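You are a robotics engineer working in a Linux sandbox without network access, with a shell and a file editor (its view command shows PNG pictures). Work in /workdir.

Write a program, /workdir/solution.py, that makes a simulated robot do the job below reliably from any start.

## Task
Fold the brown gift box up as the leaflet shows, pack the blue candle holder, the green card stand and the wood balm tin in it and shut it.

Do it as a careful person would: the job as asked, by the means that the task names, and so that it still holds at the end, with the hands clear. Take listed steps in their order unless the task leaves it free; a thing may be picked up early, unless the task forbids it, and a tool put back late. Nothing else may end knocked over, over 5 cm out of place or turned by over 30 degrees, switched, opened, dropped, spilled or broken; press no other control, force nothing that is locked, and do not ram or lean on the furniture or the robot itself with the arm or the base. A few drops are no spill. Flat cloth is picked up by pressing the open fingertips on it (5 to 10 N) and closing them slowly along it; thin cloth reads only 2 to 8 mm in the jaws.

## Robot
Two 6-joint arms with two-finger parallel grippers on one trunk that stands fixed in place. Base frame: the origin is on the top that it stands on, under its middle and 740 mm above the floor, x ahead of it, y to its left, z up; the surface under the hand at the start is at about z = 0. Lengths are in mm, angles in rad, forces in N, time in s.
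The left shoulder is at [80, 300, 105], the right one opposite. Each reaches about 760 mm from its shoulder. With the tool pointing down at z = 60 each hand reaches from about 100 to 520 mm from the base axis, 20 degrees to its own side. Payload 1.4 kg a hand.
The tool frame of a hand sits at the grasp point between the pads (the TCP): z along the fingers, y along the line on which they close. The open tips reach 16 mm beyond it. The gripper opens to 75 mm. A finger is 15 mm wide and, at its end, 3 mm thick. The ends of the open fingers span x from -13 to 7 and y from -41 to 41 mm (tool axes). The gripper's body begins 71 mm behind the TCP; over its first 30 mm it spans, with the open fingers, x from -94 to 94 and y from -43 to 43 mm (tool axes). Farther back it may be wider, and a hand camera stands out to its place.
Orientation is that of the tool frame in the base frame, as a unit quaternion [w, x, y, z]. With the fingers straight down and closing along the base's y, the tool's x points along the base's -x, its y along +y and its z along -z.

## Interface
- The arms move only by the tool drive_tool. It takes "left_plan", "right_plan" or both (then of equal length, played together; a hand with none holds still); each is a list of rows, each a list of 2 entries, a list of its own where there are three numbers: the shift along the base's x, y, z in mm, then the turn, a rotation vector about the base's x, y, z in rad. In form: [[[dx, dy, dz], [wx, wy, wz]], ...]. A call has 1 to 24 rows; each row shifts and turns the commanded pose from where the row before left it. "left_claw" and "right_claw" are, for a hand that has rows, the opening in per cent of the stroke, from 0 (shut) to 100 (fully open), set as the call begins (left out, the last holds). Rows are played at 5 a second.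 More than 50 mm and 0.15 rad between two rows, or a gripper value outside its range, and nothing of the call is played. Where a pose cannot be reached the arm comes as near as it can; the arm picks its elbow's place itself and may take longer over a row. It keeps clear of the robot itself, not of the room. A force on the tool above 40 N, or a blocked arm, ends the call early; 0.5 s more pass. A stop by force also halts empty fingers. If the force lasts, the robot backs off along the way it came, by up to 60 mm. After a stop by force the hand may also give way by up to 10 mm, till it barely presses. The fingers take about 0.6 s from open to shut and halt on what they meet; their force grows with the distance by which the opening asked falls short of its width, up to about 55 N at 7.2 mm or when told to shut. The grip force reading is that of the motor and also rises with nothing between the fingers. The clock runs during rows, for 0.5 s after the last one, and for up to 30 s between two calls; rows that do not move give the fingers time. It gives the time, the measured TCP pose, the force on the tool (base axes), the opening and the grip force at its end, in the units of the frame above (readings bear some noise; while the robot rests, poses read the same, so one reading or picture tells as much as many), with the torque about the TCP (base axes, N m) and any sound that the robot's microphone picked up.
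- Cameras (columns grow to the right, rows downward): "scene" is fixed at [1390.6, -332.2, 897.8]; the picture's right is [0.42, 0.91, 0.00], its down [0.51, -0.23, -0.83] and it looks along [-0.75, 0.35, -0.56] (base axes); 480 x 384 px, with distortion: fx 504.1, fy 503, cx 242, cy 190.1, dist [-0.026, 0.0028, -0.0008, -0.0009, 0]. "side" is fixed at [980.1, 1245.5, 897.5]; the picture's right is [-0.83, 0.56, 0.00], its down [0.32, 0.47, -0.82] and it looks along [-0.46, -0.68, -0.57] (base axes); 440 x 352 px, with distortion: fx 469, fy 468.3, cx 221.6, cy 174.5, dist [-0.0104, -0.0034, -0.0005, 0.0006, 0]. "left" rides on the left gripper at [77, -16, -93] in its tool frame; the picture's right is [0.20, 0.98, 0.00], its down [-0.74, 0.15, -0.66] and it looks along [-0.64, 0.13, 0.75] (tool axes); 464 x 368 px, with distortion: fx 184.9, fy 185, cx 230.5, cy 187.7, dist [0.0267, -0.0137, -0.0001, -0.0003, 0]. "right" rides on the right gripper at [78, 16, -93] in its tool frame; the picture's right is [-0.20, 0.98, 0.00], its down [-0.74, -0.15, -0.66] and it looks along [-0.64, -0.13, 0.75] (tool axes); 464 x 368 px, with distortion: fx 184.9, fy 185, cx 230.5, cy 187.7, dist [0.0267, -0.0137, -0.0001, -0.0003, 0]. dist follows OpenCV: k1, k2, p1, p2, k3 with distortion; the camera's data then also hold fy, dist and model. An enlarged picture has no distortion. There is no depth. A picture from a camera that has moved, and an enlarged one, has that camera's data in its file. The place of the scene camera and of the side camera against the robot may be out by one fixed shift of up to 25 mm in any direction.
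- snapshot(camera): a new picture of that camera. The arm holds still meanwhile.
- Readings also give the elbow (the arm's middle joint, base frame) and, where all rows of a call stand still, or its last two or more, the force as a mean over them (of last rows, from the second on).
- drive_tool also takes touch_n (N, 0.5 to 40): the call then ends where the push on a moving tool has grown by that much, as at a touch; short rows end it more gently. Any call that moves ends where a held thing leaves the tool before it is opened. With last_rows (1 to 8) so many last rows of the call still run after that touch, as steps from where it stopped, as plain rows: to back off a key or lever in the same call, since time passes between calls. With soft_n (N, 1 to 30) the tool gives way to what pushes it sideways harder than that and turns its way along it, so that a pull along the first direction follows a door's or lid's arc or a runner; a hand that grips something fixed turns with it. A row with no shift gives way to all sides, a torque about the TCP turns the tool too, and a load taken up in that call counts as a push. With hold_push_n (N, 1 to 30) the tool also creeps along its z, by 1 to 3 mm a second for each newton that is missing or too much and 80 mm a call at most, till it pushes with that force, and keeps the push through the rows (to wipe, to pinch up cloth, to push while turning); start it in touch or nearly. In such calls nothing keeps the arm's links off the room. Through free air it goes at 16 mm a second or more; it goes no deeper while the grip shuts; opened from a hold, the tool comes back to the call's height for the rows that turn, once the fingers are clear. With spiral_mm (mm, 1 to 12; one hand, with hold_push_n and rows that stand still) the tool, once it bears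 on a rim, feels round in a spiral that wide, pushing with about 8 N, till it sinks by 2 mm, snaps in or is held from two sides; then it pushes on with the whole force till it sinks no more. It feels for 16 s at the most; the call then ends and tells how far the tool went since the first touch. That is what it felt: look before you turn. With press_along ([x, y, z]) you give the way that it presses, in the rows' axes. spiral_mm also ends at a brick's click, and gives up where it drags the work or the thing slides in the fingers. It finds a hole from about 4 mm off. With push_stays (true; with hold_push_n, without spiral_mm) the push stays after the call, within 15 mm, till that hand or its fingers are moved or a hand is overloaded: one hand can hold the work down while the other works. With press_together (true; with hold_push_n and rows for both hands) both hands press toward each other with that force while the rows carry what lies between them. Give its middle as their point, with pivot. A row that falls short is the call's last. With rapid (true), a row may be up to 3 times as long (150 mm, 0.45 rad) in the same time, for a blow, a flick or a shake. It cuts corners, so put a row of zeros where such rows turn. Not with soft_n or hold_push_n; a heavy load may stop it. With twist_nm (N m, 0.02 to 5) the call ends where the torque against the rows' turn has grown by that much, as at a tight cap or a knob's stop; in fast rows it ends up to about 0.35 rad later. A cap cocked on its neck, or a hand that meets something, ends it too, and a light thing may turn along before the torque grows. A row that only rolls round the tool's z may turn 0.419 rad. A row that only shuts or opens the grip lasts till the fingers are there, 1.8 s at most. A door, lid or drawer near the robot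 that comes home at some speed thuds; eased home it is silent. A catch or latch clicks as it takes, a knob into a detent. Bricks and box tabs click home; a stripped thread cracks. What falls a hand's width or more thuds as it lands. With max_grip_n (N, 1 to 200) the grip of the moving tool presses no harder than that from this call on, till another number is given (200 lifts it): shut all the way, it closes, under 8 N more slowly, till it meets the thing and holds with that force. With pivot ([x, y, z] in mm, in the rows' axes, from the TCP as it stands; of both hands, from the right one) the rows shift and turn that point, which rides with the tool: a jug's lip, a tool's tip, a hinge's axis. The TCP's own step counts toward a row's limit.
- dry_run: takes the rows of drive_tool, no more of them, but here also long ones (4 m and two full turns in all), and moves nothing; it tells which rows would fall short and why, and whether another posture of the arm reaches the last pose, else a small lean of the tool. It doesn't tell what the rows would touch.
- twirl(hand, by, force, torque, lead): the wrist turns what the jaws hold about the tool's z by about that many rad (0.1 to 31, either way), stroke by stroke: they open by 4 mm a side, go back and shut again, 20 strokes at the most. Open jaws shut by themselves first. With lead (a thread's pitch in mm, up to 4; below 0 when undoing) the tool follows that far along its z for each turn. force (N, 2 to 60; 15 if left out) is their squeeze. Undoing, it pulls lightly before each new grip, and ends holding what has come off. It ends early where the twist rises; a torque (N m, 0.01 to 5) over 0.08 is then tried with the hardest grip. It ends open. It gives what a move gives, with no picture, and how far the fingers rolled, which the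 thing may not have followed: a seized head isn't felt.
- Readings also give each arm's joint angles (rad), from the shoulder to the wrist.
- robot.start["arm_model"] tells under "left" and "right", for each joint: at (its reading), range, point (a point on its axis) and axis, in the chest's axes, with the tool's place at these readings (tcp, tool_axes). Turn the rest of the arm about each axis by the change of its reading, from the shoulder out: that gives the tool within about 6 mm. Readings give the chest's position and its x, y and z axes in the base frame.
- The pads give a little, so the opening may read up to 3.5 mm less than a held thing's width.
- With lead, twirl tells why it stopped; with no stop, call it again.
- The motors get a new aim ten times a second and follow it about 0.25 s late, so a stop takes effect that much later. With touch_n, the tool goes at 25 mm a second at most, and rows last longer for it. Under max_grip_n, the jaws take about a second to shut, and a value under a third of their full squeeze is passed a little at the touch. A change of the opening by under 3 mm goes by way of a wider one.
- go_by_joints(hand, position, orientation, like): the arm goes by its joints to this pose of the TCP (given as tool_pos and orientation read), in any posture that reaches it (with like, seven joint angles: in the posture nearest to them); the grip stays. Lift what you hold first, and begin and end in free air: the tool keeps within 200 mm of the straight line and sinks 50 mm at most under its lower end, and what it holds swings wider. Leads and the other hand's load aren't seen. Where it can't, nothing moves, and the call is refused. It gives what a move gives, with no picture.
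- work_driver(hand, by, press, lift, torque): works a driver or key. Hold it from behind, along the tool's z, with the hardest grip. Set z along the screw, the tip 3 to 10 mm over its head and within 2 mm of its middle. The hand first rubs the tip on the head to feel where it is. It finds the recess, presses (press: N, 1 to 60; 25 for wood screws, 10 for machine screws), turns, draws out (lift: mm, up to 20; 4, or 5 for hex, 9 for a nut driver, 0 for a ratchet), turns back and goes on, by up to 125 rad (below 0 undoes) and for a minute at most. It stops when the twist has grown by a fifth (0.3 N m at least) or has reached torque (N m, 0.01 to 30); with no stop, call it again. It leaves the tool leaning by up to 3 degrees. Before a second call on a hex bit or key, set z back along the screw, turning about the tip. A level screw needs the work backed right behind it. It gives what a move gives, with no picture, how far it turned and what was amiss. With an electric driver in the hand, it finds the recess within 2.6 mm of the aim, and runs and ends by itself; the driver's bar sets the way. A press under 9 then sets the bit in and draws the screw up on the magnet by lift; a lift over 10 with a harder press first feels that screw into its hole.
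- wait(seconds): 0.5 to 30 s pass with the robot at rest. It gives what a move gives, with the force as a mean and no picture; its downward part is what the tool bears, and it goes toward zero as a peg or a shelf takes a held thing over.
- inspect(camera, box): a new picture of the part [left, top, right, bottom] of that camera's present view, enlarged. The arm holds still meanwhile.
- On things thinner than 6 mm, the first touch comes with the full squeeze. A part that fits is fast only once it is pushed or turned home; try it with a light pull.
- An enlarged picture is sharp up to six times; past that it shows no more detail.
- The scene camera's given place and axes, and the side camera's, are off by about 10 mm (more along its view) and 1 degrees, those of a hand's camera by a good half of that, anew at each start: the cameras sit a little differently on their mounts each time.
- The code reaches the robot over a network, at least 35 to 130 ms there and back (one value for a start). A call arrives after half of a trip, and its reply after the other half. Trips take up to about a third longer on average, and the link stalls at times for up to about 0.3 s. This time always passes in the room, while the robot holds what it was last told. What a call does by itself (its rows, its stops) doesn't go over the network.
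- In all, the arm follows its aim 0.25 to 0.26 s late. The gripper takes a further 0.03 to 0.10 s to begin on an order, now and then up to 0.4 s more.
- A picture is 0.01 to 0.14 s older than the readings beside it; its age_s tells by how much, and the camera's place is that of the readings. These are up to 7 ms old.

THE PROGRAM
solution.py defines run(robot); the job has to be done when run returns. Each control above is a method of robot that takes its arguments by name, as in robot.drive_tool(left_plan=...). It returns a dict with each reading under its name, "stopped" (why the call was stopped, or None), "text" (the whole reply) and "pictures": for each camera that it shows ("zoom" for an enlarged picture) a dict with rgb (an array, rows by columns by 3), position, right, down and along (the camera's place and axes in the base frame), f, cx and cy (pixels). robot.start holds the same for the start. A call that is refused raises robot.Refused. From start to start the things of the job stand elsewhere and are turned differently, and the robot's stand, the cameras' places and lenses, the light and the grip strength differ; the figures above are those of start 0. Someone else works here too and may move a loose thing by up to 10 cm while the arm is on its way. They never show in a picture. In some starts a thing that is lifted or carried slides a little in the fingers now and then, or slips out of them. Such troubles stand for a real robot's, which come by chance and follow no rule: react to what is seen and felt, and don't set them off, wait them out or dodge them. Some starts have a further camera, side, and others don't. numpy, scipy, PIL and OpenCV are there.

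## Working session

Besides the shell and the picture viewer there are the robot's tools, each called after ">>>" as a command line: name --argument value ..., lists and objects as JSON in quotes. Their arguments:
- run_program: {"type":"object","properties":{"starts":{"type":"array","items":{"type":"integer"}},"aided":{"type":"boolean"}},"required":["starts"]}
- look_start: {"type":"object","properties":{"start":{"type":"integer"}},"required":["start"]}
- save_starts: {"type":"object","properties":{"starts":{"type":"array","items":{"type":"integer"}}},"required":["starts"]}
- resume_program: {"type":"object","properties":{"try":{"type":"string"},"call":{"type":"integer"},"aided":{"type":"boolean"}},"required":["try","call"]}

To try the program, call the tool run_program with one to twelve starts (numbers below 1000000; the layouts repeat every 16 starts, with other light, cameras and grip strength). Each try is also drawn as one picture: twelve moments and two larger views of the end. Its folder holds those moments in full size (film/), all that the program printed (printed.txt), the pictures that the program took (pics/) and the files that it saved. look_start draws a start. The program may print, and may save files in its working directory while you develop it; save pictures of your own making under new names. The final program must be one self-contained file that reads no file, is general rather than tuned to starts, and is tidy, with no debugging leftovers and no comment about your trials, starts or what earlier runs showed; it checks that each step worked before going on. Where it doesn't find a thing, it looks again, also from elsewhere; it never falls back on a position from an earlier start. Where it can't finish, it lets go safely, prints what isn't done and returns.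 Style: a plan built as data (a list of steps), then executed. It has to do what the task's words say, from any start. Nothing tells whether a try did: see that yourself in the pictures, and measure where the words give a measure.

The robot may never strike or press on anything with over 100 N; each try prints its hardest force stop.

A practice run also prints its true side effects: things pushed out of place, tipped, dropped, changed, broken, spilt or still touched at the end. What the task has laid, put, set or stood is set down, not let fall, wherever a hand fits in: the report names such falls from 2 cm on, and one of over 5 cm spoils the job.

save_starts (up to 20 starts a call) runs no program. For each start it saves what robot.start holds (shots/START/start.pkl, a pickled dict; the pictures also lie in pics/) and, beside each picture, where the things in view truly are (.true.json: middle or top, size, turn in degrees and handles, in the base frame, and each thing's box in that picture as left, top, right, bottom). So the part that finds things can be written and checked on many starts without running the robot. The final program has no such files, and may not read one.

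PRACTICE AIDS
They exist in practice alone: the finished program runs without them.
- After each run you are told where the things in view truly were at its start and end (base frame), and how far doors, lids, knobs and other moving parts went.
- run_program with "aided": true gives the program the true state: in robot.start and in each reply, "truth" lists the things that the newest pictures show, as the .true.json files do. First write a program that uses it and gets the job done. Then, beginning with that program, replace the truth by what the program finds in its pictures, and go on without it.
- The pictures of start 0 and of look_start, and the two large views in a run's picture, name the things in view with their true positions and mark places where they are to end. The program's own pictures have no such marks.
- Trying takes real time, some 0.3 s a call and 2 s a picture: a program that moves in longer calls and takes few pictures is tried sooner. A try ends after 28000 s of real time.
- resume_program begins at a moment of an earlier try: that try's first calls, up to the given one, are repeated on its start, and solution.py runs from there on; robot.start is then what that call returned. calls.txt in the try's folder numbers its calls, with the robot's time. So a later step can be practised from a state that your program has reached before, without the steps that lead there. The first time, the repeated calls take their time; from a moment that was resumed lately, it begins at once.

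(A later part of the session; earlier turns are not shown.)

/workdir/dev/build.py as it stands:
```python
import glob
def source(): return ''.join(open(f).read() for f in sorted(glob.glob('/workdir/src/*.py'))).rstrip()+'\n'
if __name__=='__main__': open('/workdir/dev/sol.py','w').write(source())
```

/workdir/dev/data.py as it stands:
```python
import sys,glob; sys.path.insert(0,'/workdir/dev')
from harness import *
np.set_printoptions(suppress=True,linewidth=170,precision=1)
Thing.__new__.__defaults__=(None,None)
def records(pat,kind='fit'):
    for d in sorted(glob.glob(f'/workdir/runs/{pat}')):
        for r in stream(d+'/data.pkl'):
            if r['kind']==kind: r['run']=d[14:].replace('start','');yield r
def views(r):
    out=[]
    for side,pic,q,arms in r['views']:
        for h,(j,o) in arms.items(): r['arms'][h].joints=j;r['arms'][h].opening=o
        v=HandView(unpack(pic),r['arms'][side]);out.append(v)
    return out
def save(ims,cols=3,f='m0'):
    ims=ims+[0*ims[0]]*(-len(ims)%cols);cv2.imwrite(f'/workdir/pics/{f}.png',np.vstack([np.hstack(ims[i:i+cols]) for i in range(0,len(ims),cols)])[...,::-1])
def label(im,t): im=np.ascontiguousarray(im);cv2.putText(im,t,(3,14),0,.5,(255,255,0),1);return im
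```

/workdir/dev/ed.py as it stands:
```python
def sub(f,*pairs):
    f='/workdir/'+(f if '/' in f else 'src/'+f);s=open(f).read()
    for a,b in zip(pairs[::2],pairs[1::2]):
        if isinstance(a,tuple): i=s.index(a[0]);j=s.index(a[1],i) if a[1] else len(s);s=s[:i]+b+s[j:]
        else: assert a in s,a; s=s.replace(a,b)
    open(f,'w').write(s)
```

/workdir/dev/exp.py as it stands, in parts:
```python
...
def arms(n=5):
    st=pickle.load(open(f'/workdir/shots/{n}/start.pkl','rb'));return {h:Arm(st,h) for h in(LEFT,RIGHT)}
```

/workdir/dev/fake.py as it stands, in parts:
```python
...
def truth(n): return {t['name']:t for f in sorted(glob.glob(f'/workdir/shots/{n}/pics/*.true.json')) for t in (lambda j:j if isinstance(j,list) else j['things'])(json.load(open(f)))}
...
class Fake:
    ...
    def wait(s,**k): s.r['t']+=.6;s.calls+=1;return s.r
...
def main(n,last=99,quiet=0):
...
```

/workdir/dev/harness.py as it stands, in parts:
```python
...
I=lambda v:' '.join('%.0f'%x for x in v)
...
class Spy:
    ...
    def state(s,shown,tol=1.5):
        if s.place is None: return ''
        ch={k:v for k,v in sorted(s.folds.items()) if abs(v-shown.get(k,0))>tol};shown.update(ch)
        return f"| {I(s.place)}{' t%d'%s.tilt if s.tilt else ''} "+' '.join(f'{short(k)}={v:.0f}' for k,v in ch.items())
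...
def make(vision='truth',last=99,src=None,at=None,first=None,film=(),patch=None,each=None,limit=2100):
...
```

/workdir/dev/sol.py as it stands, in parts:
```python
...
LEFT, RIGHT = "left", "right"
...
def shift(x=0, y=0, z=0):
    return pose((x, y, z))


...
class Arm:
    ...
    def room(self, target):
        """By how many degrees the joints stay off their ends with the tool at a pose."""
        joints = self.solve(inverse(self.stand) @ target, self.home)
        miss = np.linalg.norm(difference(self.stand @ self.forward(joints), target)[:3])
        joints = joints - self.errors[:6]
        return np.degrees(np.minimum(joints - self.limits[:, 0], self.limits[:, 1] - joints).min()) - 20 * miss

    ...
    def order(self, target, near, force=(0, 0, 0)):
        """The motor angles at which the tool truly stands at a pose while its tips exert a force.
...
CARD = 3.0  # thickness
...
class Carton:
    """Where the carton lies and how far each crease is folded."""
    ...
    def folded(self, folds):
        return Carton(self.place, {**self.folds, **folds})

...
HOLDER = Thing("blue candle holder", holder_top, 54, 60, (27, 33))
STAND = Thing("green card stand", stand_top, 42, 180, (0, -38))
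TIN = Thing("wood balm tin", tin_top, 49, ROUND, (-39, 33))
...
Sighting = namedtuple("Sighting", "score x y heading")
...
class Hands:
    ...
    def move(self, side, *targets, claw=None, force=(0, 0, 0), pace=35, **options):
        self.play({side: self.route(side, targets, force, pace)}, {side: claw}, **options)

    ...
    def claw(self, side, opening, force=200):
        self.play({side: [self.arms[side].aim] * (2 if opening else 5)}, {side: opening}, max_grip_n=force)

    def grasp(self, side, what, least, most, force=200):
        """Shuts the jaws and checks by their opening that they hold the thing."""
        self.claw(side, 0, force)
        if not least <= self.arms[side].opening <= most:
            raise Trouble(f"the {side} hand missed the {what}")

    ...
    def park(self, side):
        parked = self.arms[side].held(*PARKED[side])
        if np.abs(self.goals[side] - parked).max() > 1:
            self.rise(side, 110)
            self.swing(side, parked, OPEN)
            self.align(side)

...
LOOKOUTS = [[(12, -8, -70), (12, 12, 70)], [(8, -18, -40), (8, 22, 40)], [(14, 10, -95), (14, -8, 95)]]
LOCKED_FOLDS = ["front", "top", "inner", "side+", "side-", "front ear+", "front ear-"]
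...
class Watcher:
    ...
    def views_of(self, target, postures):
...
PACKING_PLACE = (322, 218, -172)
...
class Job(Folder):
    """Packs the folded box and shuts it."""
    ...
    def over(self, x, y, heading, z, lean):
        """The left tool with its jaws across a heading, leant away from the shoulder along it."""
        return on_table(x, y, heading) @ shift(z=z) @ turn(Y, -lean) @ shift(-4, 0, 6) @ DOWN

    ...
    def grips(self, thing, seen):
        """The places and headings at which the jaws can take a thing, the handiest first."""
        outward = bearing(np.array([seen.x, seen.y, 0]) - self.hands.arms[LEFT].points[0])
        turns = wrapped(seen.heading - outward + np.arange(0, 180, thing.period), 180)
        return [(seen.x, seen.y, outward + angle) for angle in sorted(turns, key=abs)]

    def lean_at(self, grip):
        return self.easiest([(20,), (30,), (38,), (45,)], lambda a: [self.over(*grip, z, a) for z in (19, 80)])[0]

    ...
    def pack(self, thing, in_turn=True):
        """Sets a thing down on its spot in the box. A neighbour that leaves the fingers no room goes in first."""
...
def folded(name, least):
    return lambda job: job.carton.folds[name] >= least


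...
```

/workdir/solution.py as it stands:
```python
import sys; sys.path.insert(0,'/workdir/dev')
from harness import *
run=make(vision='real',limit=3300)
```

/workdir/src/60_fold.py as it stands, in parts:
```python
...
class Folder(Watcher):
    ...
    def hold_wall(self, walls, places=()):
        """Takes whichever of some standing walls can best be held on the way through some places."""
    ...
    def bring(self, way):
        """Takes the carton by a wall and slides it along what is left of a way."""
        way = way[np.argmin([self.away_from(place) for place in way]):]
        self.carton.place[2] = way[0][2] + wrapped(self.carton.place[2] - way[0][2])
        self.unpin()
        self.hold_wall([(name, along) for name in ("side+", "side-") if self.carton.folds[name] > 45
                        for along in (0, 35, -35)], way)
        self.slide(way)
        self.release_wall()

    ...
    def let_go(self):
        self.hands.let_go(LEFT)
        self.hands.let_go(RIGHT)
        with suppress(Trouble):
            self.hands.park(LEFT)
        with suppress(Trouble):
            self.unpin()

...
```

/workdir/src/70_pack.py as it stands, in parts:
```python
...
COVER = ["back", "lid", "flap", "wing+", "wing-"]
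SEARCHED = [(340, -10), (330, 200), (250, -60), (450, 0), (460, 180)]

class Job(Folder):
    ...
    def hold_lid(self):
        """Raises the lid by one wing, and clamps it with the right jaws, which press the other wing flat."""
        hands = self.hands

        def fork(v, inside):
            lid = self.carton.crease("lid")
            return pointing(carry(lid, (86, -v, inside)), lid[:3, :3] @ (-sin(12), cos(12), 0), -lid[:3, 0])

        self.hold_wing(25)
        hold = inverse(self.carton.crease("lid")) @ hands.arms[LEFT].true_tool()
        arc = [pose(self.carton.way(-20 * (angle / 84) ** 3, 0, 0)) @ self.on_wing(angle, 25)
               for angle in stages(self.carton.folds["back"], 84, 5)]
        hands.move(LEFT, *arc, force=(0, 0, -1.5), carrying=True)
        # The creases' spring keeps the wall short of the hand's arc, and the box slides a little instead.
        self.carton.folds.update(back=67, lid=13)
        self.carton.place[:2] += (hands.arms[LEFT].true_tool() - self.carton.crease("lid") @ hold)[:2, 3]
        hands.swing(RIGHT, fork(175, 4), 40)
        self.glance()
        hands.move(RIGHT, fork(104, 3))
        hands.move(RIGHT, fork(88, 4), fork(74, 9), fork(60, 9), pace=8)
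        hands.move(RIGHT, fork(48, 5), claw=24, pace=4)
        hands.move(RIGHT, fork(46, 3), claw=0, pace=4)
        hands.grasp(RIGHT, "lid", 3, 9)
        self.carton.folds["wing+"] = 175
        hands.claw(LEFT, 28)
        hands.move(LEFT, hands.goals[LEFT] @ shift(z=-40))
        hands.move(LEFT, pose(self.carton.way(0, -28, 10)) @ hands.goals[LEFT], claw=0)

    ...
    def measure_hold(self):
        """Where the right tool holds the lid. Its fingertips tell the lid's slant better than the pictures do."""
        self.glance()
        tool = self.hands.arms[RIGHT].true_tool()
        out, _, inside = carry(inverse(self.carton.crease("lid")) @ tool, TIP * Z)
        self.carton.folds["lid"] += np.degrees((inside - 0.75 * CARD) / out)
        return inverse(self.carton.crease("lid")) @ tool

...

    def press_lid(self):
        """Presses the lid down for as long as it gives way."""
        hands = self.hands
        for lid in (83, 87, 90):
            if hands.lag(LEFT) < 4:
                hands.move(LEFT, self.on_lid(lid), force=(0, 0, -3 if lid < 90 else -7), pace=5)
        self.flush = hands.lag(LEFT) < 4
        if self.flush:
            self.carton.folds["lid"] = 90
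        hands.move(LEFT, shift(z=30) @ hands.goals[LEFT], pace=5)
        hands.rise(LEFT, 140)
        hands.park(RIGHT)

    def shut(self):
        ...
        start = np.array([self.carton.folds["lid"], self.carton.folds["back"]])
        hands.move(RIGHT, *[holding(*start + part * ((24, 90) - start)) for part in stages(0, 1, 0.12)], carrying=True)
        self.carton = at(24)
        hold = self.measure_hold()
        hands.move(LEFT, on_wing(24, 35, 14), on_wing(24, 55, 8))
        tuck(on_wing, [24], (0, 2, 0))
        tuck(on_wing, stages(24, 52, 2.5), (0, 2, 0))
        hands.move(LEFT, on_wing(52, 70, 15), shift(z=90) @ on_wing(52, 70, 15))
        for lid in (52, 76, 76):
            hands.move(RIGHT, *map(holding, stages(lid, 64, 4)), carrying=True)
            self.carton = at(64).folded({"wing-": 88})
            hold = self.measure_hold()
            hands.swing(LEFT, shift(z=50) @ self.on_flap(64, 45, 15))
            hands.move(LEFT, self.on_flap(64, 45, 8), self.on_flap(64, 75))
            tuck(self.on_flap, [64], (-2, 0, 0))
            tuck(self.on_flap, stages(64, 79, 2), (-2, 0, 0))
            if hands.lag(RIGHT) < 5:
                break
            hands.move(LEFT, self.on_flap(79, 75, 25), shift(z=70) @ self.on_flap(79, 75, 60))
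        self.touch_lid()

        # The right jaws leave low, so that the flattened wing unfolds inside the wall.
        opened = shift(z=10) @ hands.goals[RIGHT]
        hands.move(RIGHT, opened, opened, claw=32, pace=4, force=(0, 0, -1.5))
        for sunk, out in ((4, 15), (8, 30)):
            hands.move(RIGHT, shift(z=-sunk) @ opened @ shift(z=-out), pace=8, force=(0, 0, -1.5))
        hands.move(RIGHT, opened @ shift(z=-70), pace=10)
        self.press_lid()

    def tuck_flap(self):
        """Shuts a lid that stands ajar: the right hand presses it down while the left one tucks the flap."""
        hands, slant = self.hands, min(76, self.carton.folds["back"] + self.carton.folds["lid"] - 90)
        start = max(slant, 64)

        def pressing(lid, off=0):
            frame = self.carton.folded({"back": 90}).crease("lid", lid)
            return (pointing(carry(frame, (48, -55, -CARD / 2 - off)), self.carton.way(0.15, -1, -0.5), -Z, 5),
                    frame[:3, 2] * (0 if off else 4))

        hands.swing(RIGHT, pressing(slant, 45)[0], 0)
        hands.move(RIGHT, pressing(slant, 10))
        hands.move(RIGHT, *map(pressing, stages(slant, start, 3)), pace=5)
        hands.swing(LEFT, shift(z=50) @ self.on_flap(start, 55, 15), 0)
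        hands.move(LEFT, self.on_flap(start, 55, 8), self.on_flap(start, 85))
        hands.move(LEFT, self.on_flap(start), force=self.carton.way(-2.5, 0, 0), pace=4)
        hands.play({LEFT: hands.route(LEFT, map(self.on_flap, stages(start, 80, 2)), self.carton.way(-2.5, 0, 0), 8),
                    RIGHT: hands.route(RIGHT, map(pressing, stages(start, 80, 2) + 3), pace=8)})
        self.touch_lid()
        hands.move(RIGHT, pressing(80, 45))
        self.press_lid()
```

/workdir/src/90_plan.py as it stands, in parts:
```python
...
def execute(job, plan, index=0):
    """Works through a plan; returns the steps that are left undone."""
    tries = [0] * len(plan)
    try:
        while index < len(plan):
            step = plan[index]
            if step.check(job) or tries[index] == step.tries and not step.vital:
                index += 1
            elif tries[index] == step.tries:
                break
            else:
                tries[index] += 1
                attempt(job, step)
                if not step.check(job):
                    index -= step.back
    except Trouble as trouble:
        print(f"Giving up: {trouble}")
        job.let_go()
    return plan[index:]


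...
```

```bash
cd /workdir; ./t 077_start159 702 712 | cut -c1-200; grep -B3 "^22 " runs/077_start159/out.txt | head -4 | cut -c1-220; ./t 077_start179 773 782; grep -B3 "^22 " runs/077_start179/out.txt | head -4| cut -c1-220; grep -h "held thing" runs/07[47]*/out.txt | grep '!!' | awk '{print $3,$4}' | sort | uniq -c
```

```text
703 1105 pack:1380 :1385 L -1 -2 -1 F -2 3 2 o62 | 316 212 -171 
704 1106 pack:1380 :1386 L -1 -1 3 F -1 2 1 o62 | 316 212 -171 
705 1108 pack:1380 :1390 L -0 -1 1 F 2 -2 1 o41 | 316 212 -171 
706 1110 pack:1380 :1391 L -8 217 0 F -1 1 1 o2 | 316 212 -171  stopped in row 7 (left hand): the held thing left the tool; the commanded pose is now the measur
707 1111 let_go:1121 :813 L -0 1 -3 F 1 -0 -2 o0 | 316 212 -171 
708 1112 let_go:1121 :814 L 0 -0 -3 F 0 1 -1 o0 | 316 212 -171 
709 1113 let_go:1121 :815 L -1 -0 -2 F 1 0 -1 o0 | 316 212 -171 
710 1114 let_go:1122 :813 R -0 -1 -1 F 3 -1 -2 o75 | 316 212 -171 
711 1114 let_go:1122 :814 R -1 -0 -1 F 2 0 -2 o75 | 316 212 -171 
712 1116 let_go:1122 :815 R -2 0 -1 F -1 -0 -2 o75 | 316 212 -171 
21 pack the blue candle h n692 t1090 c3 | 316 212 -171  ERR -1 -1 -1 {'flap': -8}
  !! 706 pack:1380 transfer:1391 stopped in row 7 (left hand): the held thing left the tool; the commanded pose is now the measured one
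  > pack the green card stand: stopped in row 7 (left hand): the held thing left the tool; the commanded pose is now the mea
22 pack the green card st n730 t1138 c5 | 316 212 -171 
774 1240 pack:1380 :1385 L 1 -2 -1 F -2 3 1 o62 | 323 213 -171 
775 1241 pack:1380 :1386 L 0 -1 1 F 2 -2 2 o62 | 323 213 -171 
776 1244 pack:1380 :1390 L 1 -0 0 F 0 -0 0 o41 | 323 213 -171 
777 1246 pack:1380 :1391 L -29 210 -1 F 2 -1 0 o0 | 323 213 -171  stopped in row 7 (left hand): the held thing left the tool; the commanded pose is now the meas
778 1246 let_go:1121 :813 L -0 -0 -3 F 0 -1 -2 o0 | 323 213 -171 
779 1247 let_go:1121 :814 L 1 -0 -3 F 0 -1 -1 o0 | 323 213 -171 
780 1249 let_go:1121 :815 L 0 -0 -3 F 1 0 -1 o0 | 323 213 -171 
781 1249 let_go:1122 :813 R -2 1 -1 F 1 0 -1 o75 | 323 213 -171 
782 1250 let_go:1122 :814 R -2 0 -0 F 1 0 -3 o75 | 323 213 -171 
21 pack the blue candle h n763 t1225 c3 | 323 213 -171 
  !! 777 pack:1380 transfer:1391 stopped in row 7 (left hand): the held thing left the tool; the commanded pose is now the measured one
  > pack the green card stand: stopped in row 7 (left hand): the held thing left the tool; the commanded pose is now the mea
22 pack the green card st n801 t1275 c4 | 323 213 -171 
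     12 crease:1000 stopped
      5 crease:996 stopped
      3 crease:999 stopped
      2 pack:1380 transfer:1391
     11 roll_front:1257 stopped
```

```bash
cd /workdir; cat dev/fake.py; python3 - <<'E'
import json,glob
for s in range(16):
    T={}
    for f in glob.glob(f'/workdir/shots/{s}/pics/*.true.json'):
        d=json.load(open(f)); d=d if isinstance(d,list) else d.get('things',d)
        for t in d: T.setdefault(t['name'],t)
    g=lambda n:([round(x) for x in T[n]['centre'][:2]],round(T[n].get('yaw',0))) if n in T else None
    print(s,g('brown gift box'),g('green card stand'),g('red t-shirt'))
E
```

```text
"""offline check of the whole plan: python3 dev/fake.py START [first last]  (arms follow at once, folds go as expected)"""
import sys,os,pickle,traceback,json,glob; sys.path[:0]=['/workdir/dev']
from body import *
import sol; sol.STIFFNESS=sol.STIFFNESS*1e6
def truth(n): return {t['name']:t for f in sorted(glob.glob(f'/workdir/shots/{n}/pics/*.true.json')) for t in (lambda j:j if isinstance(j,list) else j['things'])(json.load(open(f)))}
def where(): return ' '.join(f'{f.name}:{f.lineno}' for f in traceback.extract_stack() if f.filename.endswith('sol.py') and f.name not in('execute','attempt','<lambda>','play','drive','call','move'))
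class Fake:
    class Refused(Exception): pass
    def __init__(s,n):
        s.start=pickle.load(open(f'/workdir/shots/{n}/start.pkl','rb'));s.r={**s.start,'text':'','stopped':None};s.A={h:Arm(s.start,h) for h in(LEFT,RIGHT)};s.calls=0;s.pics=0
    def wait(s,**k): s.r['t']+=.6;s.calls+=1;return s.r
    go_by_joints=wait
    def drive_tool(s,**k):
        G=[];Lf=[];hit={};w=where();low=99
        for h,a in s.A.items():
            if h+'_claw' in k: a.opening=s.r[h+'_opening']=k[h+'_claw']*.75
        for i in range(len(k.get('left_plan') or k['right_plan'])):
            for h,a in s.A.items():
                if h+'_plan' in k:
                    row=np.array(k[h+'_plan'][i]);assert (np.linalg.norm(row,axis=1)<=[50,.15]).all()
                    a.joints=a.solve(advance(a.forward(a.joints),row.ravel()),a.joints)
            b=[balls(a) for a in s.A.values()];G.append(gap(*b));Lf.append(leaflet(b[0]))
            m=b[0] if 'left_plan' in k else b[1];q=m[(m[:,4]>2)&(m[:,4]<8)];low=min(low,(q[:,2]-q[:,3]).min())
            if s.job.carton is not None:
                m=m[(m[:,4]>2)&(m[:,4]<8+('swing' in w))]
                for j,F in enumerate(s.job.carton.panels()):
                    p=carry(inverse(F),m[:,:3]);o=np.array(PANELS[NAMES[j]][3]);d=np.linalg.norm(p-np.clip(p,[*o.min(0),0],[*o.max(0),3]),axis=1)-m[:,3]
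                    k2=NAMES[j]+'/'+PART[int(m[d.argmin(),4])]
                    if d.min()<6: hit[k2]=min(hit.get(k2,9),round(d.min()))
        if min(G)[0]<32: print(s.step,w,'gap %.0f %s %s'%min(G))
        if min(Lf)[0]<35: print(s.step,w,'leaflet %.0f %s'%min(Lf))
        if low<15: print(s.step,w,'low %.0f'%low)
        if hit: print(s.step,w,'near',hit)
        for h,a in s.A.items():
            T=a.forward(a.joints);s.r[h+'_tool_pos']=T[:3,3];s.r[h+'_orientation']=np.roll(Rotation.from_matrix(T[:3,:3]).as_quat(),1);s.r[h+'_joint angles']=np.insert(a.joints,2,0)
            if h+'_plan' in k:
                r=a.room(s.job.hands.goals[h])
                if r<3 and 'survey' not in w: print(s.step,w,h,'room %.0f'%r,'z %.0f'%T[2,3],np.degrees(a.joints[3:]).round())
        s.r['t']+=.2*len(k.get('left_plan') or k['right_plan'])
        return s.wait()
def main(n,last=99,quiet=0):
    R=Fake(n);T=truth(n);b=T['brown gift box']
    class J(Job):
        def picture(s,h): s.hands.wait();R.pics+=1
        def learn(s,v): return Carton([*b['centre'][:2],b['yaw']-90])
        def fit(s,v,n=0): return M(s.carton)
        fit_lid=fit
    M=lambda c:type('M',(),dict(carton=c,share=1))
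    sol.overlaid=lambda v,c:[c.at(-320,18,3)]*9*(n==3);sol.locate=lambda v,c:M(c);sol.sight=lambda t,*a:Sighting(1,*T[t.name]['centre'][:2],T[t.name].get('yaw',0))
    j=R.job=J(R);j.hands.grasp=lambda h,*a:j.hands.claw(h,0)
    for i,st in enumerate(PLAN[:last]):
        R.step=i;t=R.r['t']
        if 'square' in st.what: j.carton.folds[st.watched[0]]=65
        if 'lid shut' in st.what: j.carton.folds.update(back=84,lid=65)
        if 'free' in st.what and j.overlap is None: continue
        sol.attempt(j,st)
        if 'crease' in st.what: j.carton.folds[st.watched[0]]=70
        if not quiet: print(f'[{i} {st.what} {R.r["t"]-t:.0f}s]',end=' ' )
    print('\n',n,round(R.r['t']),'s',R.calls,'calls',R.pics,'pictures')
if __name__=='__main__':
    for n in eval('['+sys.argv[1]+']'): main(n,*map(int,sys.argv[2:]))
0 ([383, 250], 94) ([419, -31], 89) None
1 ([344, 231], 86) ([294, -4], -91) None
2 ([465, 265], 89) ([261, -12], -102) None
3 ([282, 260], 96) ([399, -16], 86) None
4 ([364, 279], 102) ([277, -14], -93) None
5 ([338, 247], 113) ([409, -26], 84) None
6 ([295, 245], 108) ([395, -38], 92) None
7 ([322, 235], 97) ([375, -25], 91) None
8 ([462, 274], 111) ([283, -18], 77) None
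9 ([350, 282], 101) ([417, -16], 96) None
10 ([354, 273], 94) ([338, -29], 83) None
11 ([450, 256], 110) ([360, -27], 97) None
12 ([295, 246], 110) ([401, -22], 85) None
13 ([448, 233], 83) ([413, -29], 86) None
14 ([356, 238], 83) ([408, -23], 85) None
15 ([369, 266], 115) ([358, -17], 88) None
```

```bash
cd /workdir/dev; cat > fake2.py <<'E'
import fake,sys,io,contextlib
from fake import *
T0=truth(4)
for x,y,yaw in product((268,375,485),(220,297),(66,92,120)):
    T={**T0,'brown gift box':dict(centre=[x,y,2],yaw=yaw)};fake.truth=lambda n:T
    o=io.StringIO()
    with contextlib.redirect_stdout(o):
        try: main(4,4,1)
        except Exception as e: print('EXC',e)
    L=[l for l in o.getvalue().split('\n') if l.strip() and 'calls' not in l and 'survey' not in l]
    print(x,y,yaw,' ; '.join(l[:70] for l in L)[:330])
E
timeout 550 python3 fake2.py
```

```text
268 220 66 
268 220 92 
268 220 120 
268 297 66 0 look:925 views_of:904 swing:778 leaflet 27 stalk ; 0 look:925 views_of:904 swing:778 leaflet 18 stalk ; 1 look:925 views_of:904 swing:778 leaflet 18 stalk
268 297 92 0 look:925 views_of:904 swing:778 leaflet 35 stalk ; 1 look:925 views_of:904 swing:778 leaflet 35 stalk
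268 297 120 
375 220 66 
375 220 92 
375 220 120 
375 297 66 
375 297 92 
375 297 120 
485 220 66 
485 220 92 1 crease:988 swing:778 left room -3 z 83 [82. 92. 27.] ; 1 crease:1002 left room 1 z 85 [83. 90. 26.] ; 3 bring:1051 hold_wall:1013 swing:778 left room -2 z 87 [82. 90. 24.]
485 220 120 1 crease:988 swing:778 left room -3 z 88 [  81.   92. -110.] ; 1 crease:988 swing:778 left room -3 z 84 [  81.   91. -117.] ; 1 crease:989 left room -3 z 23 [  75.   91. -117.] ; 1 crease:990 settle:796 left room -3 z 23 [  75.   91. -117.] ; 1 crease:991 left room -3 z 18 [  74.   91. -117.] ; 1 crease:992 left room -3 z 18 [  
485 297 66 
485 297 92 1 crease:988 swing:778 left room 1 z 84 [84. 92. 18.] ; 1 crease:1002 left room 3 z 85 [84. 90. 16.]
485 297 120 1 crease:988 swing:778 left room -315 z 83 [77. 92. 43.] ; 1 crease:1002 left room -30 z 85 [80. 90. 42.] ; 3 bring:1051 hold_wall:1013 swing:778 left room -73 z 87 [81. 90. 40.]
```

```bash
cd /workdir/dev; cat > fake3.py <<'E'
import fake,sys,io,contextlib
from fake import *
for x,y in [(590,-60),(560,-130),(100,0),(120,-90),(150,60),(330,-140),(560,70),(420,90)]:
  for yaw in (0,90):
    R=Fake(4);R.step=21
    class J(Job):
        def picture(s,h): s.hands.wait()
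    j=R.job=J(R);j.hands.grasp=lambda h,*a:j.hands.claw(h,0)
    sol.sight=lambda t,*a:Sighting(1,x,y,yaw) if t is STAND else None
    o=io.StringIO()
    with contextlib.redirect_stdout(o):
        j.hands.park(RIGHT);j.hands.park(LEFT)
        j.carton=Carton(PACKING_PLACE).folded({**dict.fromkeys(LOCKED_FOLDS+['back ear+','back ear-'],90),'back':22,'wing+':70,'wing-':70,'flap':70})
        try: j.views_of((330,218,40),LOOKOUTS[0]);j.pack(STAND)
        except Exception as e: print('EXC',e)
    L=[l for l in o.getvalue().split('\n') if l.strip()]
    print(x,y,yaw,' ; '.join(l[13:80] for l in L)[:330])
E
timeout 550 python3 fake3.py; cd ..; for r in 066 067 068 069 074 077; do python3 - $r <<'E'
import sys; sys.path.insert(0,'/workdir/dev')
from data import *
last={}
for r in records(sys.argv[1]+'*','find'):
    for k,t in r['things'].items():
        if k[-3:] in('der','and','tin'):
            p=np.array(t['centre']);q=last.get((r['run'],k))
            if q is not None and 12<np.linalg.norm(p-q[0]) and p[1]<150: print(r['run'],r['n'],k,I(q[0]),q[1],'->',I(p),t.get('yaw'),t.get('tilt'))
            last[r['run'],k]=p,t.get('yaw')
E
done
```

```text
590 -60 0 hover:1354 swing:778 left room -456 z 96 [ 45. 117.  30.] ; transfer:1385 swing:778 left room -253 z 70 [ 49. 117.  30.] ; hand does not reach there
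590 -60 90 hover:1354 swing:778 left room -1286 z 93 [ 50.  51. -54.] ; hand does not reach there
560 -130 0 hand does not reach there
560 -130 90 hand does not reach there
100 0 0 
100 0 90 
120 -90 0 
120 -90 90 
150 60 0 
150 60 90 
330 -140 0 transfer:1385 swing:778 gap 32 motor body ; transfer:1386 gap 31 motor finger ; transfer:1391 gap 31 motor finger
330 -140 90 
560 70 0 
560 70 90 hover:1354 swing:778 near {'flap/body': 3, 'wing+/body': 4} ; hover:1354 swing:778 left room -187 z 97 [ 72.  47. -69.] ; transfer:1385 swing:778 near {'lid/stalk': 3, 'flap/body': -3, 'win ; transfer:1386 low 13 ; transfer:1386 near {'lid/stalk': -20, 'flap/body': -2, 'wing+/body' ; transfer:1390 claw:781 low 13 ; transfer:1390
420 90 0 
420 90 90 
066_106 834 wood balm tin 422 -40 14 83.0 -> 387 -26 14 79.0 0
067_121 762 green card stand 417 -16 14 96.0 -> 390 -9 14 98.0 0
068_129 800 wood balm tin 209 -3 14 -91.0 -> 294 23 14 -93.0 0
068_135 693 blue candle holder 290 -27 14 91.0 -> 271 4 14 87.0 0
068_139 674 blue candle holder 275 -37 14 97.0 -> 307 -61 14 96.0 0
069_128 691 blue candle holder 334 -29 14 89.0 -> 326 -55 14 75.0 0
074_141 747 wood balm tin 498 -34 14 86.0 -> 421 -45 14 85.0 0
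074_142 768 green card stand 408 -23 14 85.0 -> 337 -21 14 85.0 0
077_154 675 blue candle holder 254 -18 14 83.0 -> 252 -48 14 82.0 0
077_155 769 wood balm tin 444 -16 14 97.0 -> 372 -47 14 105.0 0
```

```bash
cd /workdir/dev; cat > reach.py <<'E'
from fake import *
R=Fake(4);j=Job(R);a=j.hands.arms[LEFT]
for thing,yaws in((STAND,(70,90,110)),(HOLDER,(70,90,110)),(TIN,(0,))):
  for yaw in yaws:
    print(thing.name,yaw)
    for y in (30,-20,-60,-100):
        o=''
        for x in (420,460,490,510,530,550):
            g=j.grips(thing,Sighting(1,x,y,yaw))[0];l=j.lean_at(g);r=[a.room(j.over(*g,z,l)) for z in(19,80,95)]
            try: [a.order(j.over(*g,z,l),a.home) for z in(19,80,95)];ok=' '
            except Trouble: ok='X'
            o+=f'  {l}:{max(-99,min(r)):3.0f}{ok}'
        print(f'{y:5}',o)
E
python3 reach.py
```

```text
green card stand 70
   30   30: 12   45:  6   45:-92   45:-99X  38:-99X  38:-99X
  -20   30: 11   45:  6   45:-99X  45:-99X  45:-99X  45:-99X
  -60   38: 14   45:-98   45:-99X  45:-99X  45:-99X  45:-99X
 -100   45: 17   45:-99X  45:-99X  45:-99X  45:-99X  45:-99X
green card stand 90
   30   20: 18   20: 10   30: 14   38: 17   45: 20   45:-99 
  -20   20: 14   30: 19   38: 22   38: 10   45: 13   45:-99 
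  -60   30: 25   30: 10   38: 14   45: 22   45:-99X  45:-99 
 -100   30: 18   38: 21   45: 24   45:-99   45:-99X  45:-99X
green card stand 110
   30   20: 26   20: 18   20:  9   30: 25   30: 18   38: 29 
  -20   20: 21   20: 10   30: 26   30: 17   38: 32   38:  9 
  -60   20: 14   30: 28   30: 10   38: 33   38:  3   45: 32 
 -100   30: 31   30:  4   38: 32   38:-92   45: 29   45:-99 
blue candle holder 70
   30   20: 30   20: 24   20: 17   20: -6   30: 30   30: 23 
  -20   20: 25   20: 16   30: 34   30: 29   30: 19   38: 39 
  -60   20: 18   30: 35   30: 27   30:-56   38: 39   38: 16 
 -100   30: 35   30: 25   38: 42   38: 32   45: 46   45: 33 
blue candle holder 90
   30   20: 30   20: 25   20: 19   20:  9   30: 34   30: 29 
  -20   20: 25   20: 16   30: 35   30: 31   30: 24   38: 43 
  -60   20: 16   30: 34   30: 27   30:-44   38: 40   38: 24 
 -100   30: 32   30: 22   38: 40   38: 30   45: 46   45: 34 
blue candle holder 110
   30   20: 27   20: 22   20: 16   30: 34   30: 30   30: 24 
  -20   20: 21   20: 11   30: 29   30: 24   30:-43   38: 36 
  -60   20: 14   30: 28   30: 10   38: 35   38: 27   45: 42 
 -100   30: 31   30:  4   38: 32   38:-92   45: 29   45:-99 
wood balm tin 0
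   30   20: 30   20: 25   20: 19   20:  9   30: 34   30: 29 
  -20   20: 25   20: 16   30: 35   30: 31   30: 24   38: 43 
  -60   20: 18   30: 35   30: 28   30:-31   38: 40   38: 24 
 -100   30: 35   30: 26   38: 42   38: 33   38:-77   45: 35 
```

```bash
cd /workdir; python3 - <<'E'
import sys; sys.path.insert(0,'dev')
from ed import sub
sub('90_plan.py','''        print(f"Giving up: {trouble}")
        job.let_go()
''','''        print(f"Giving up: {trouble}")
    job.let_go()
''','"""Works through a plan; returns the steps that are left undone."""','"""Works through a plan and takes the hands clear; returns the steps that are left undone."""')
sub('60_fold.py','''        self.hold_wall([(name, along) for name in ("side+", "side-") if self.carton.folds[name] > 45
                        for along in (0, 35, -35)], way)''','''        standing = [name for name in ("side+", "side-") if self.carton.folds[name] > 45] or ["side-"]
        self.hold_wall(product(standing, (0, 35, -35)), way)''')
sub('70_pack.py','''        for lid in (52, 76, 76):
''','''
        # A flap that lands on the front wall holds the right hand up; the lid is then raised for another go.
        for lid in (52, 76, 76):
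''')
E
python3 dev/build.py; grep "^23 " runs/077_start157/out.txt | cut -c1-60; ./t 077_start157 752 772
cat > solution.py <<'E'
import sys; sys.path.insert(0,'/workdir/dev')
from harness import *
def patch(j,g):
    real=j.press_lid
    def press():
        H=j.hands;opened=H.goals[RIGHT]@shift(z=70);g.p('base',g.state({}))
        for pace,far in((20,70),(50,98),(140,98),(8,70),(140,125)):
            H.move(RIGHT,shift(z=-8)@opened@shift(z=-30),shift(z=-2)@opened@shift(z=-8),pace=8,force=(0,0,-1.5));a=g.folds['wing+']
            H.move(RIGHT,shift(z=-8)@opened@shift(z=-far),pace=pace,force=(0,0,-1.5),rapid=pace>50)
            g.p('pace',pace,far,a,'->',g.folds['wing+'],'wing+' in g.fresh,I(g.place),g.folds['lid'])
        real()
    j.press_lid=press
run=make(vision='real',src='077_start157',at=AT,first=24,patch=patch)
E
n=$(grep "^23 " runs/077_start157/out.txt | grep -oE ' n[0-9]+' | tr -d ' n'); sed -i "s/AT/$n/" solution.py; echo $n
```

```text
23 pack the wood balm tin n708 t1114 c2 | 326 217 -171  ERR 
752 1180 shut:1506 L 1 -0 -1 F -0 2 1 o0 | 311 233 -174 
753 1181 shut:1507 L 1 -1 0 F 1 2 3 o0 | 311 233 -174 
754 1183 shut:1508 :1488 L 2 -2 0 F 3 0 1 o0 R 1 -0 0 F -3 -1 -1 o5 | 311 233 -174 flap=121
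755 1185 shut:1509 :1488 L 3 -2 0 F 1 -1 -0 o0 R 0 -0 3 F -2 1 2 o5 | 313 233 -175 t1 flap=114 lid=77
756 1186 shut:1513 :1456 L -0 -2 -1 F 1 -1 -2 o0 | 310 234 -174 t1 flap=97
757 1188 shut:1513 :1457 L 1 -1 -0 F 0 -1 1 o0 | 309 233 -174 
758 1190 shut:1517 R -0 1 -3 F -1 -2 -1 o32 | 308 233 -174 w+=153
759 1191 shut:1519 R 2 -1 -1 F -2 -4 0 o32 | 309 227 -177 flap=95 lid=80 w+=142
760 1192 shut:1519 R 1 -1 0 F -1 -2 -0 o32 | 309 227 -177 w+=104
761 1194 shut:1520 R -1 1 -3 F -1 -2 -2 o32 | 309 227 -177 
762 1195 shut:1521 :1465 L -1 1 -0 F -1 1 2 o0 | 309 227 -177 lid=83
763 1196 shut:1521 :1465 L -0 1 -1 F -1 -1 2 o0 | 309 227 -177 flap=93 lid=87
764 1197 shut:1521 :1465 L 2 1 -3 F -1 2 2 o0 | 308 227 -177 flap=90 lid=90
765 1199 shut:1521 :1469 L 1 0 -1 F 1 -0 -2 o0 | 308 227 -177 
766 1200 shut:1521 :1470 L 1 0 -1 F 1 -1 -2 o0 | 308 227 -177 
767 1201 shut:1521 :1471 R -1 2 -0 F 0 -1 -2 o32 | 308 227 -177 
768 1206 shut:1521 :1471 R -1 -1 -1 F -0 -0 -2 o75 | 308 227 -177 
769 1206 shut:1521 :1471 L 1 -0 -0 F 1 -1 -0 o0 R -1 -1 -0 F -2 -0 1 o75 | 308 227 -177 
708
```

>>> resume_program --try "077_start157" --call 708 --aided true

```text
start 157: the program ran to its end; ended at 1233 s after 78 calls; force stops 0; side effects: none; picture: runs/078_start157/film.png
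truly, at the start (base frame, mm): brown gift box middle [448.0, 233.0, 2.0], turned 83.0 degrees; blue candle holder middle [328.0, -23.0, 14.0], turned 86.0 degrees; brown gift box inside top [446.0, 233.0, 3.0], turned 83.0 degrees; green card stand middle [413.0, -29.0, 14.0], turned 86.0 degrees; wood balm tin middle [498.0, -34.0, 14.0], turned 86.0 degrees; folded green t-shirt middle [455.0, -245.0, 31.0], turned 91.0 degrees; folded green t-shirt middle [445.0, -249.0, 10.0], turned 89.0 degrees; brown gift box right back ear middle [356.0, 355.0, 2.0], turned to 0.0 degrees (shut 90.0, open 0.0); brown gift box back wall middle [342.0, 245.0, 2.0], turned to -0.0 degrees (shut 90.0, open 0.0); brown gift box right side middle [461.0, 343.0, 2.0], turned to 0.0 degrees (shut 90.0, open 0.0); brown gift box right lid wing middle [251.0, 357.0, 2.0], turned to 0.0 degrees (shut 90.0, open 0.0); brown gift box lid middle [242.0, 256.0, 2.0], turned to 0.0 degrees (shut 90.0, open 0.0); brown gift box right front ear middle [567.0, 330.0, 2.0], turned to -0.0 degrees (shut 90.0, open 0.0); brown gift box front wall middle [554.0, 220.0, 2.0], turned to -0.0 degrees (shut 90.0, open 0.0); brown gift box left back ear middle [330.0, 134.0, 2.0], turned to 0.0 degrees (shut 90.0, open 0.0); brown gift box left side middle [435.0, 122.0, 2.0], turned to 0.0 degrees (shut 90.0, open 0.0)
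truly, at the end (base frame, mm): brown gift box middle [307.0, 252.0, 2.0], turned -80.0 degrees; blue candle holder middle [286.0, 214.0, 13.0], turned 125.0 degrees; brown gift box inside top [309.0, 252.0, 3.0], turned -80.0 degrees; green card stand middle [301.0, 289.0, 13.0], turned -172.0 degrees; wood balm tin middle [351.0, 227.0, 13.0], turned 140.0 degrees; brown gift box lid middle [312.0, 253.0, 50.0], turned to 91.3 degrees (shut 90.0, open 0.0); brown gift box wall top middle [229.0, 239.0, 51.0], turned to 89.2 degrees (shut 90.0, open 0.0); brown gift box right lid wing middle [322.0, 176.0, 31.0], turned to 103.3 degrees (shut 90.0, open 0.0); brown gift box right side middle [321.0, 166.0, 26.0], turned to 89.4 degrees (shut 90.0, open 0.0); brown gift box right front ear middle [239.0, 182.0, 26.0], turned to 89.6 degrees (shut 90.0, open 0.0); brown gift box lid flap middle [237.0, 240.0, 28.0], turned to 88.8 degrees (shut 90.0, open 0.0); brown gift box inner wall middle [233.0, 240.0, 26.0], turned to 89.9 degrees (shut 90.0, open 0.0); brown gift box front wall middle [226.0, 238.0, 26.0], turned to 89.4 degrees (shut 90.0, open 0.0); folded green t-shirt middle [456.0, -248.0, 31.0], turned 93.0 degrees; brown gift box right back ear middle [394.0, 206.0, 26.0], turned to 90.0 degrees (shut 90.0, open 0.0); blue t-shirt middle [208.0, -283.0, 31.0], its own corners (two of the hem, then the upper outer ends) [[285.0, -276.0, 1.0], [213.0, -286.0, 1.0], [157.0, -182.0, 1.0], [262.0, -358.0, 1.0]], the middle of its top edge [123.0, -259.0, 5.0], 20% lying open
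truly, parts that move: brown gift box right back ear turns from 90 (shut) to 0 (open) degrees: 0 at the start, -27.7 to 172 on the way, 90 at the end; brown gift box back wall turns from 90 (shut) to 0 (open) degrees: -0 at the start, -1.2 to 90.5 on the way, 89.5 at the end; brown gift box right side turns from 90 (shut) to 0 (open) degrees: 0 at the start, 0 to 149.4 on the way, 89.4 at the end; brown gift box right lid wing turns from 90 (shut) to 0 (open) degrees: 0 at the start, 0 to 172 on the way, 103.3 at the end; brown gift box lid turns from 90 (shut) to 0 (open) degrees: 0 at the start, -0.6 to 91.3 on the way, 91.3 at the end; brown gift box right front ear turns from 90 (shut) to 0 (open) degrees: -0 at the start, -27.6 to 159.1 on the way, 89.6 at the end; brown gift box front wall turns from 90 (shut) to 0 (open) degrees: -0 at the start, -2 to 90.6 on the way, 89.4 at the end; brown gift box left back ear turns from 90 (shut) to 0 (open) degrees: 0 at the start, -25.3 to 172 on the way, 90.8 at the end
```

```bash
cd /workdir; cut -c1-200 runs/078_start157/out.txt; grep -ho "be+=[0-9]*" runs/077_start15*/trace.txt | tail -12 | tr '\n' ' '
```

```text
base | 310 222 -177 back=90 be+=90 be-=92 flap=94 front=89 fe+=90 fe-=90 inner=90 lid=80 s+=89 s-=89 top=89 w+=103 w-=88
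pace 20 70 103.4 -> 103.4 True 307 250 -171 81.5
pace 50 98 103.4 -> 103.3 True 307 251 -171 81.6
pace 140 98 103.3 -> 103.3 True 307 251 -171 81.6
pace 8 70 103.3 -> 103.3 True 307 251 -171 81.7
pace 140 125 103.3 -> 103.3 True 307 252 -170 81.7
24 bring the lid down, wi n786 t1233 c6 | 307 252 -170 back=90 flap=89 lid=91 w+=103 w-=88 ERR -2 1 -1 {'flap': -11, 'w-': -50}
workdir/dev/harness.py", line 117, in attempt e "/workdir/dev/harness.py", line 45, in dump AttributeError: Can't get local object 'patch.<locals>.press'
real 221 cpu 7
be+= be+= be+=10 be+=158 be+=94 be+=82 be+=82 be+=80 be+=79 be+=172 be+=91 be+=91 
```

```bash
cd /workdir; python3 - <<'E'
import sys; sys.path.insert(0,'dev')
from ed import sub
sub('70_pack.py',('''
        # The right jaws leave low''','''    def tuck_flap'''),'''        self.release_lid()
        self.press_lid()

''','''    def press_lid(self):''','''    def release_lid(self):
        """The right jaws leave low, so that the flattened wing unfolds inside the wall."""
        hands = self.hands
        opened = shift(z=10) @ hands.goals[RIGHT]
        hands.move(RIGHT, opened, opened, claw=32, pace=4, force=(0, 0, -1.5))
        for sunk, out in ((4, 15), (8, 30)):
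            hands.move(RIGHT, shift(z=-sunk) @ opened @ shift(z=-out), pace=8, force=(0, 0, -1.5))
        hands.move(RIGHT, opened @ shift(z=-70), pace=10)

    def press_lid(self):''')
E
python3 dev/build.py
cat > solution.py <<'E'
import sys; sys.path.insert(0,'/workdir/dev')
from harness import *
def patch(j,g):
    def release(self):
        H=j.hands;opened=shift(z=10)@H.goals[RIGHT]
        H.move(RIGHT,opened,opened,claw=32,pace=4,force=(0,0,-1.5));g.p(g.n,g.folds['wing+'])
        H.move(RIGHT,shift(z=-4)@opened@shift(z=-75),pace=140,force=(0,0,-1.5),rapid=True)
        g.p('->',g.folds['wing+'],I(g.place),g.folds['lid'])
    Job.release_lid=release
run=make(vision='real',src='077_start157',at=708,first=24,patch=patch)
E
```

```text
(no output)
```

>>> resume_program --try "077_start157" --call 708 --aided true

```text
start 157: the program ran to its end; ended at 1224 s after 76 calls; force stops 0; side effects: none; picture: runs/079_start157/film.png
truly, at the start (base frame, mm): brown gift box middle [448.0, 233.0, 2.0], turned 83.0 degrees; blue candle holder middle [328.0, -23.0, 14.0], turned 86.0 degrees; brown gift box inside top [446.0, 233.0, 3.0], turned 83.0 degrees; green card stand middle [413.0, -29.0, 14.0], turned 86.0 degrees; wood balm tin middle [498.0, -34.0, 14.0], turned 86.0 degrees; folded green t-shirt middle [455.0, -245.0, 31.0], turned 91.0 degrees; folded green t-shirt middle [445.0, -249.0, 10.0], turned 89.0 degrees; brown gift box right back ear middle [356.0, 355.0, 2.0], turned to 0.0 degrees (shut 90.0, open 0.0); brown gift box back wall middle [342.0, 245.0, 2.0], turned to -0.0 degrees (shut 90.0, open 0.0); brown gift box right side middle [461.0, 343.0, 2.0], turned to 0.0 degrees (shut 90.0, open 0.0); brown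 gift box right lid wing middle [251.0, 357.0, 2.0], turned to 0.0 degrees (shut 90.0, open 0.0); brown gift box lid middle [242.0, 256.0, 2.0], turned to 0.0 degrees (shut 90.0, open 0.0); brown gift box right front ear middle [567.0, 330.0, 2.0], turned to -0.0 degrees (shut 90.0, open 0.0); brown gift box front wall middle [554.0, 220.0, 2.0], turned to -0.0 degrees (shut 90.0, open 0.0); brown gift box left back ear middle [330.0, 134.0, 2.0], turned to 0.0 degrees (shut 90.0, open 0.0); brown gift box left side middle [435.0, 122.0, 2.0], turned to 0.0 degrees (shut 90.0, open 0.0)
truly, at the end (base frame, mm): brown gift box middle [308.0, 224.0, 2.0], turned -86.0 degrees; blue candle holder middle [284.0, 188.0, 13.0], turned 120.0 degrees; brown gift box inside top [309.0, 224.0, 3.0], turned -86.0 degrees; green card stand middle [305.0, 259.0, 13.0], turned -177.0 degrees; wood balm tin middle [350.0, 195.0, 13.0], turned 136.0 degrees; folded green t-shirt middle [455.0, -245.0, 31.0], turned 91.0 degrees; blue t-shirt middle [208.0, -283.0, 31.0], its own corners (two of the hem, then the upper outer ends) [[285.0, -276.0, 1.0], [213.0, -286.0, 1.0], [157.0, -182.0, 1.0], [262.0, -358.0, 1.0]], the middle of its top edge [123.0, -259.0, 5.0], 20% lying open; folded green t-shirt middle [445.0, -249.0, 10.0], turned 89.0 degrees; brown gift box left back ear middle [381.0, 288.0, 26.0], turned to 91.7 degrees (shut 90.0, open 0.0); brown gift box left lid wing middle [304.0, 307.0, 31.0], turned to 87.7 degrees (shut 90.0, open 0.0); brown gift box left side middle [302.0, 311.0, 26.0], turned to 89.2 degrees (shut 90.0, open 0.0); brown gift box back wall middle [389.0, 229.0, 26.0], turned to 90.5 degrees (shut 90.0, open 0.0); brown gift box lid middle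 [312.0, 224.0, 50.0], turned to 90.0 degrees (shut 90.0, open 0.0); grey order tray middle [413.0, -29.0, 6.0], turned 86.0 degrees; brown gift box right back ear middle [389.0, 170.0, 26.0], turned to 90.0 degrees (shut 90.0, open 0.0); brown gift box wall top middle [229.0, 219.0, 51.0], turned to 89.2 degrees (shut 90.0, open 0.0)
truly, parts that move: brown gift box right back ear turns from 90 (shut) to 0 (open) degrees: 0 at the start, 0 to 90.1 on the way, 90 at the end; brown gift box back wall turns from 90 (shut) to 0 (open) degrees: -0 at the start, -0 to 90.5 on the way, 90.5 at the end; brown gift box right side turns from 90 (shut) to 0 (open) degrees: 0 at the start, 0 to 90 on the way, 89.2 at the end; brown gift box right lid wing turns from 90 (shut) to 0 (open) degrees: 0 at the start, 0 to 172 on the way, 103.4 at the end; brown gift box lid turns from 90 (shut) to 0 (open) degrees: 0 at the start, -0.6 to 90 on the way, 90 at the end; brown gift box right front ear turns from 90 (shut) to 0 (open) degrees: -0 at the start, -0 to -0 on the way, -0 at the end; brown gift box front wall turns from 90 (shut) to 0 (open) degrees: -0 at the start, -0 to 89.4 on the way, 89.4 at the end; brown gift box left back ear turns from 90 (shut) to 0 (open) degrees: 0 at the start, 0 to 91.8 on the way, 91.7 at the end
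```

```bash
cd /workdir; cut -c1-200 runs/079_start157/out.txt
```

```text
  glance 737 0.66 310  ERR -1 -0 0 {'w-': 10}
758 155.2
-> 105.9 308 224 -177 79.2
24 bring the lid down, wi n774 t1210 c6 | 308 224 -176 back=90 flap=90 lid=90 w+=103 w-=88 ERR -3 -2 -1 {'w+': -8, 'w-': 18}
DONE
real 193 cpu 7
```

```bash
cd /workdir; cp -r src src_077; ./t 077_start157 716 751; timeout 300 python3 dev/fake.py 4 25 1 | grep "^24" | cut -c1-150 > /tmp/a.txt
python3 - <<'E'
import sys; sys.path.insert(0,'dev')
from ed import sub
sub('70_pack.py','(86, -v, inside)','(FORK_OUT, -v, inside)','SEARCHED = ','FORK_OUT, FORK_GAP = 115, 13.5\nSEARCHED = ',
'''        hands.move(RIGHT, fork(46, 3), claw=0, pace=4)
        hands.grasp(RIGHT, "lid", 3, 9)
        self.carton.folds["wing+"] = 175''','''        hands.move(RIGHT, fork(48, (FORK_GAP - CARD) / 2), claw=FORK_GAP, pace=4)
        self.carton.folds["wing+"] = 160''','inside - 0.75 * CARD','inside - (FORK_GAP - CARD) / 2')
E
python3 dev/build.py; timeout 300 python3 dev/fake.py 4 25 1 | grep "^24" | cut -c1-150 > /tmp/b.txt; grep -E "gap|room|low|reach" /tmp/a.txt; echo; grep -E "gap|room|low|reach" /tmp/b.txt
```

```text
716 1130 shut:1491 :1407 L -1 -1 -1 F 4 1 -2 o40 | 326 217 -171 
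717 1131 shut:1491 :1407 L 2 0 1 F 1 -1 1 o40 | 326 217 -171 
718 1133 shut:1491 :1407 L 2 1 1 F 0 0 2 o2 | 324 220 -172 w-=72
719 1136 shut:1491 :1411 L 2 1 -5 F -3 -0 2 o2 | 318 218 -173 back=67 lid=15 w-=74
720 1140 shut:1491 :1415 R -1 0 1 F 4 -0 -1 o40 | 318 218 -173 
725 1144 shut:1491 :1417 R 2 -0 1 F 3 2 0 o40 | 318 218 -173 
726 1146 shut:1491 :1418 R -1 3 -1 F 3 6 1 o40 | 315 225 -174 w+=122 w-=77
727 1147 shut:1491 :1419 R 2 2 -1 F 4 5 -1 o24 | 317 227 -172 back=64 lid=18 w+=137
728 1148 shut:1491 :1420 R 0 3 -1 F -1 3 2 o5 | 314 230 -174 w+=172
729 1150 shut:1491 :1421 R 0 3 -1 F -1 4 3 o5 | 314 230 -174 
730 1151 shut:1491 :1423 L 2 -2 -7 F 0 -1 -1 o28 | 312 233 -174 back=66 lid=16 w-=71
731 1152 shut:1491 :1424 L -1 -0 0 F -1 1 1 o28 | 312 233 -174 
732 1153 shut:1491 :1425 L -1 -1 1 F 1 1 -1 o0 | 312 233 -174 
733 1156 shut:1492 L -1 1 0 F -0 1 1 o0 | 312 234 -174 
738 1161 shut:1495 R -0 1 1 F -3 -3 0 o5 | 312 234 -174 back=90 lid=25
743 1165 shut:1498 L -0 0 0 F -2 -2 1 o0 | 312 234 -174 
744 1166 shut:1499 :1488 L -1 -2 -0 F -1 -3 0 o0 R -0 -1 1 F -2 1 -0 o5 | 312 234 -174 w-=103
745 1170 shut:1500 :1488 L 1 -1 -1 F -1 -2 -0 o0 R -0 0 0 F -0 4 3 o5 | 312 233 -175 lid=53
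746 1171 shut:1501 L -0 -1 -2 F 1 1 -2 o0 | 311 233 -174 w-=87
747 1172 shut:1503 R 1 0 -0 F -2 2 0 o5 | 311 233 -174 lid=65
24 shut:1500 hold_lid:1407 hold_wing:1288 swing:778 left room -88 z 115 [ 81.  74. -12.]
24 shut:1500 hold_lid:1407 hold_wing:1289 left room -21 z 71 [ 82.  74. -10.]
24 shut:1500 hold_lid:1407 hold_wing:1290 claw:781 left room -21 z 71 [ 82.  74. -10.]
24 shut:1514 low 14
24 shut:1519 tuck:1497 gap 28 finger finger
24 shut:1520 tuck:1497 gap 29 finger finger
24 shut:1525 release_lid:1464 low 10
24 shut:1525 release_lid:1466 low 14
24 shut:1525 release_lid:1466 low 10
24 shut:1525 release_lid:1467 low 12

24 shut:1500 hold_lid:1408 hold_wing:1288 swing:778 left room -88 z 115 [ 81.  74. -12.]
24 shut:1500 hold_lid:1408 hold_wing:1289 left room -21 z 71 [ 82.  74. -10.]
24 shut:1500 hold_lid:1408 hold_wing:1290 claw:781 left room -21 z 71 [ 82.  74. -10.]
24 shut:1518 gap 25 finger finger
24 shut:1519 tuck:1497 gap 17 finger finger
24 shut:1520 tuck:1497 gap 18 finger finger
24 shut:1524 touch_lid:1456 gap 30 finger finger
24 shut:1525 release_lid:1464 low 14
24 shut:1525 release_lid:1466 low 14
```

```bash
cd /workdir; cat > solution.py <<'E'
import sys; sys.path.insert(0,'/workdir/dev')
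from harness import *
run=make(vision='real',src='077_start157',at=708,first=24,last=25)
E
```

```text
(no output)
```

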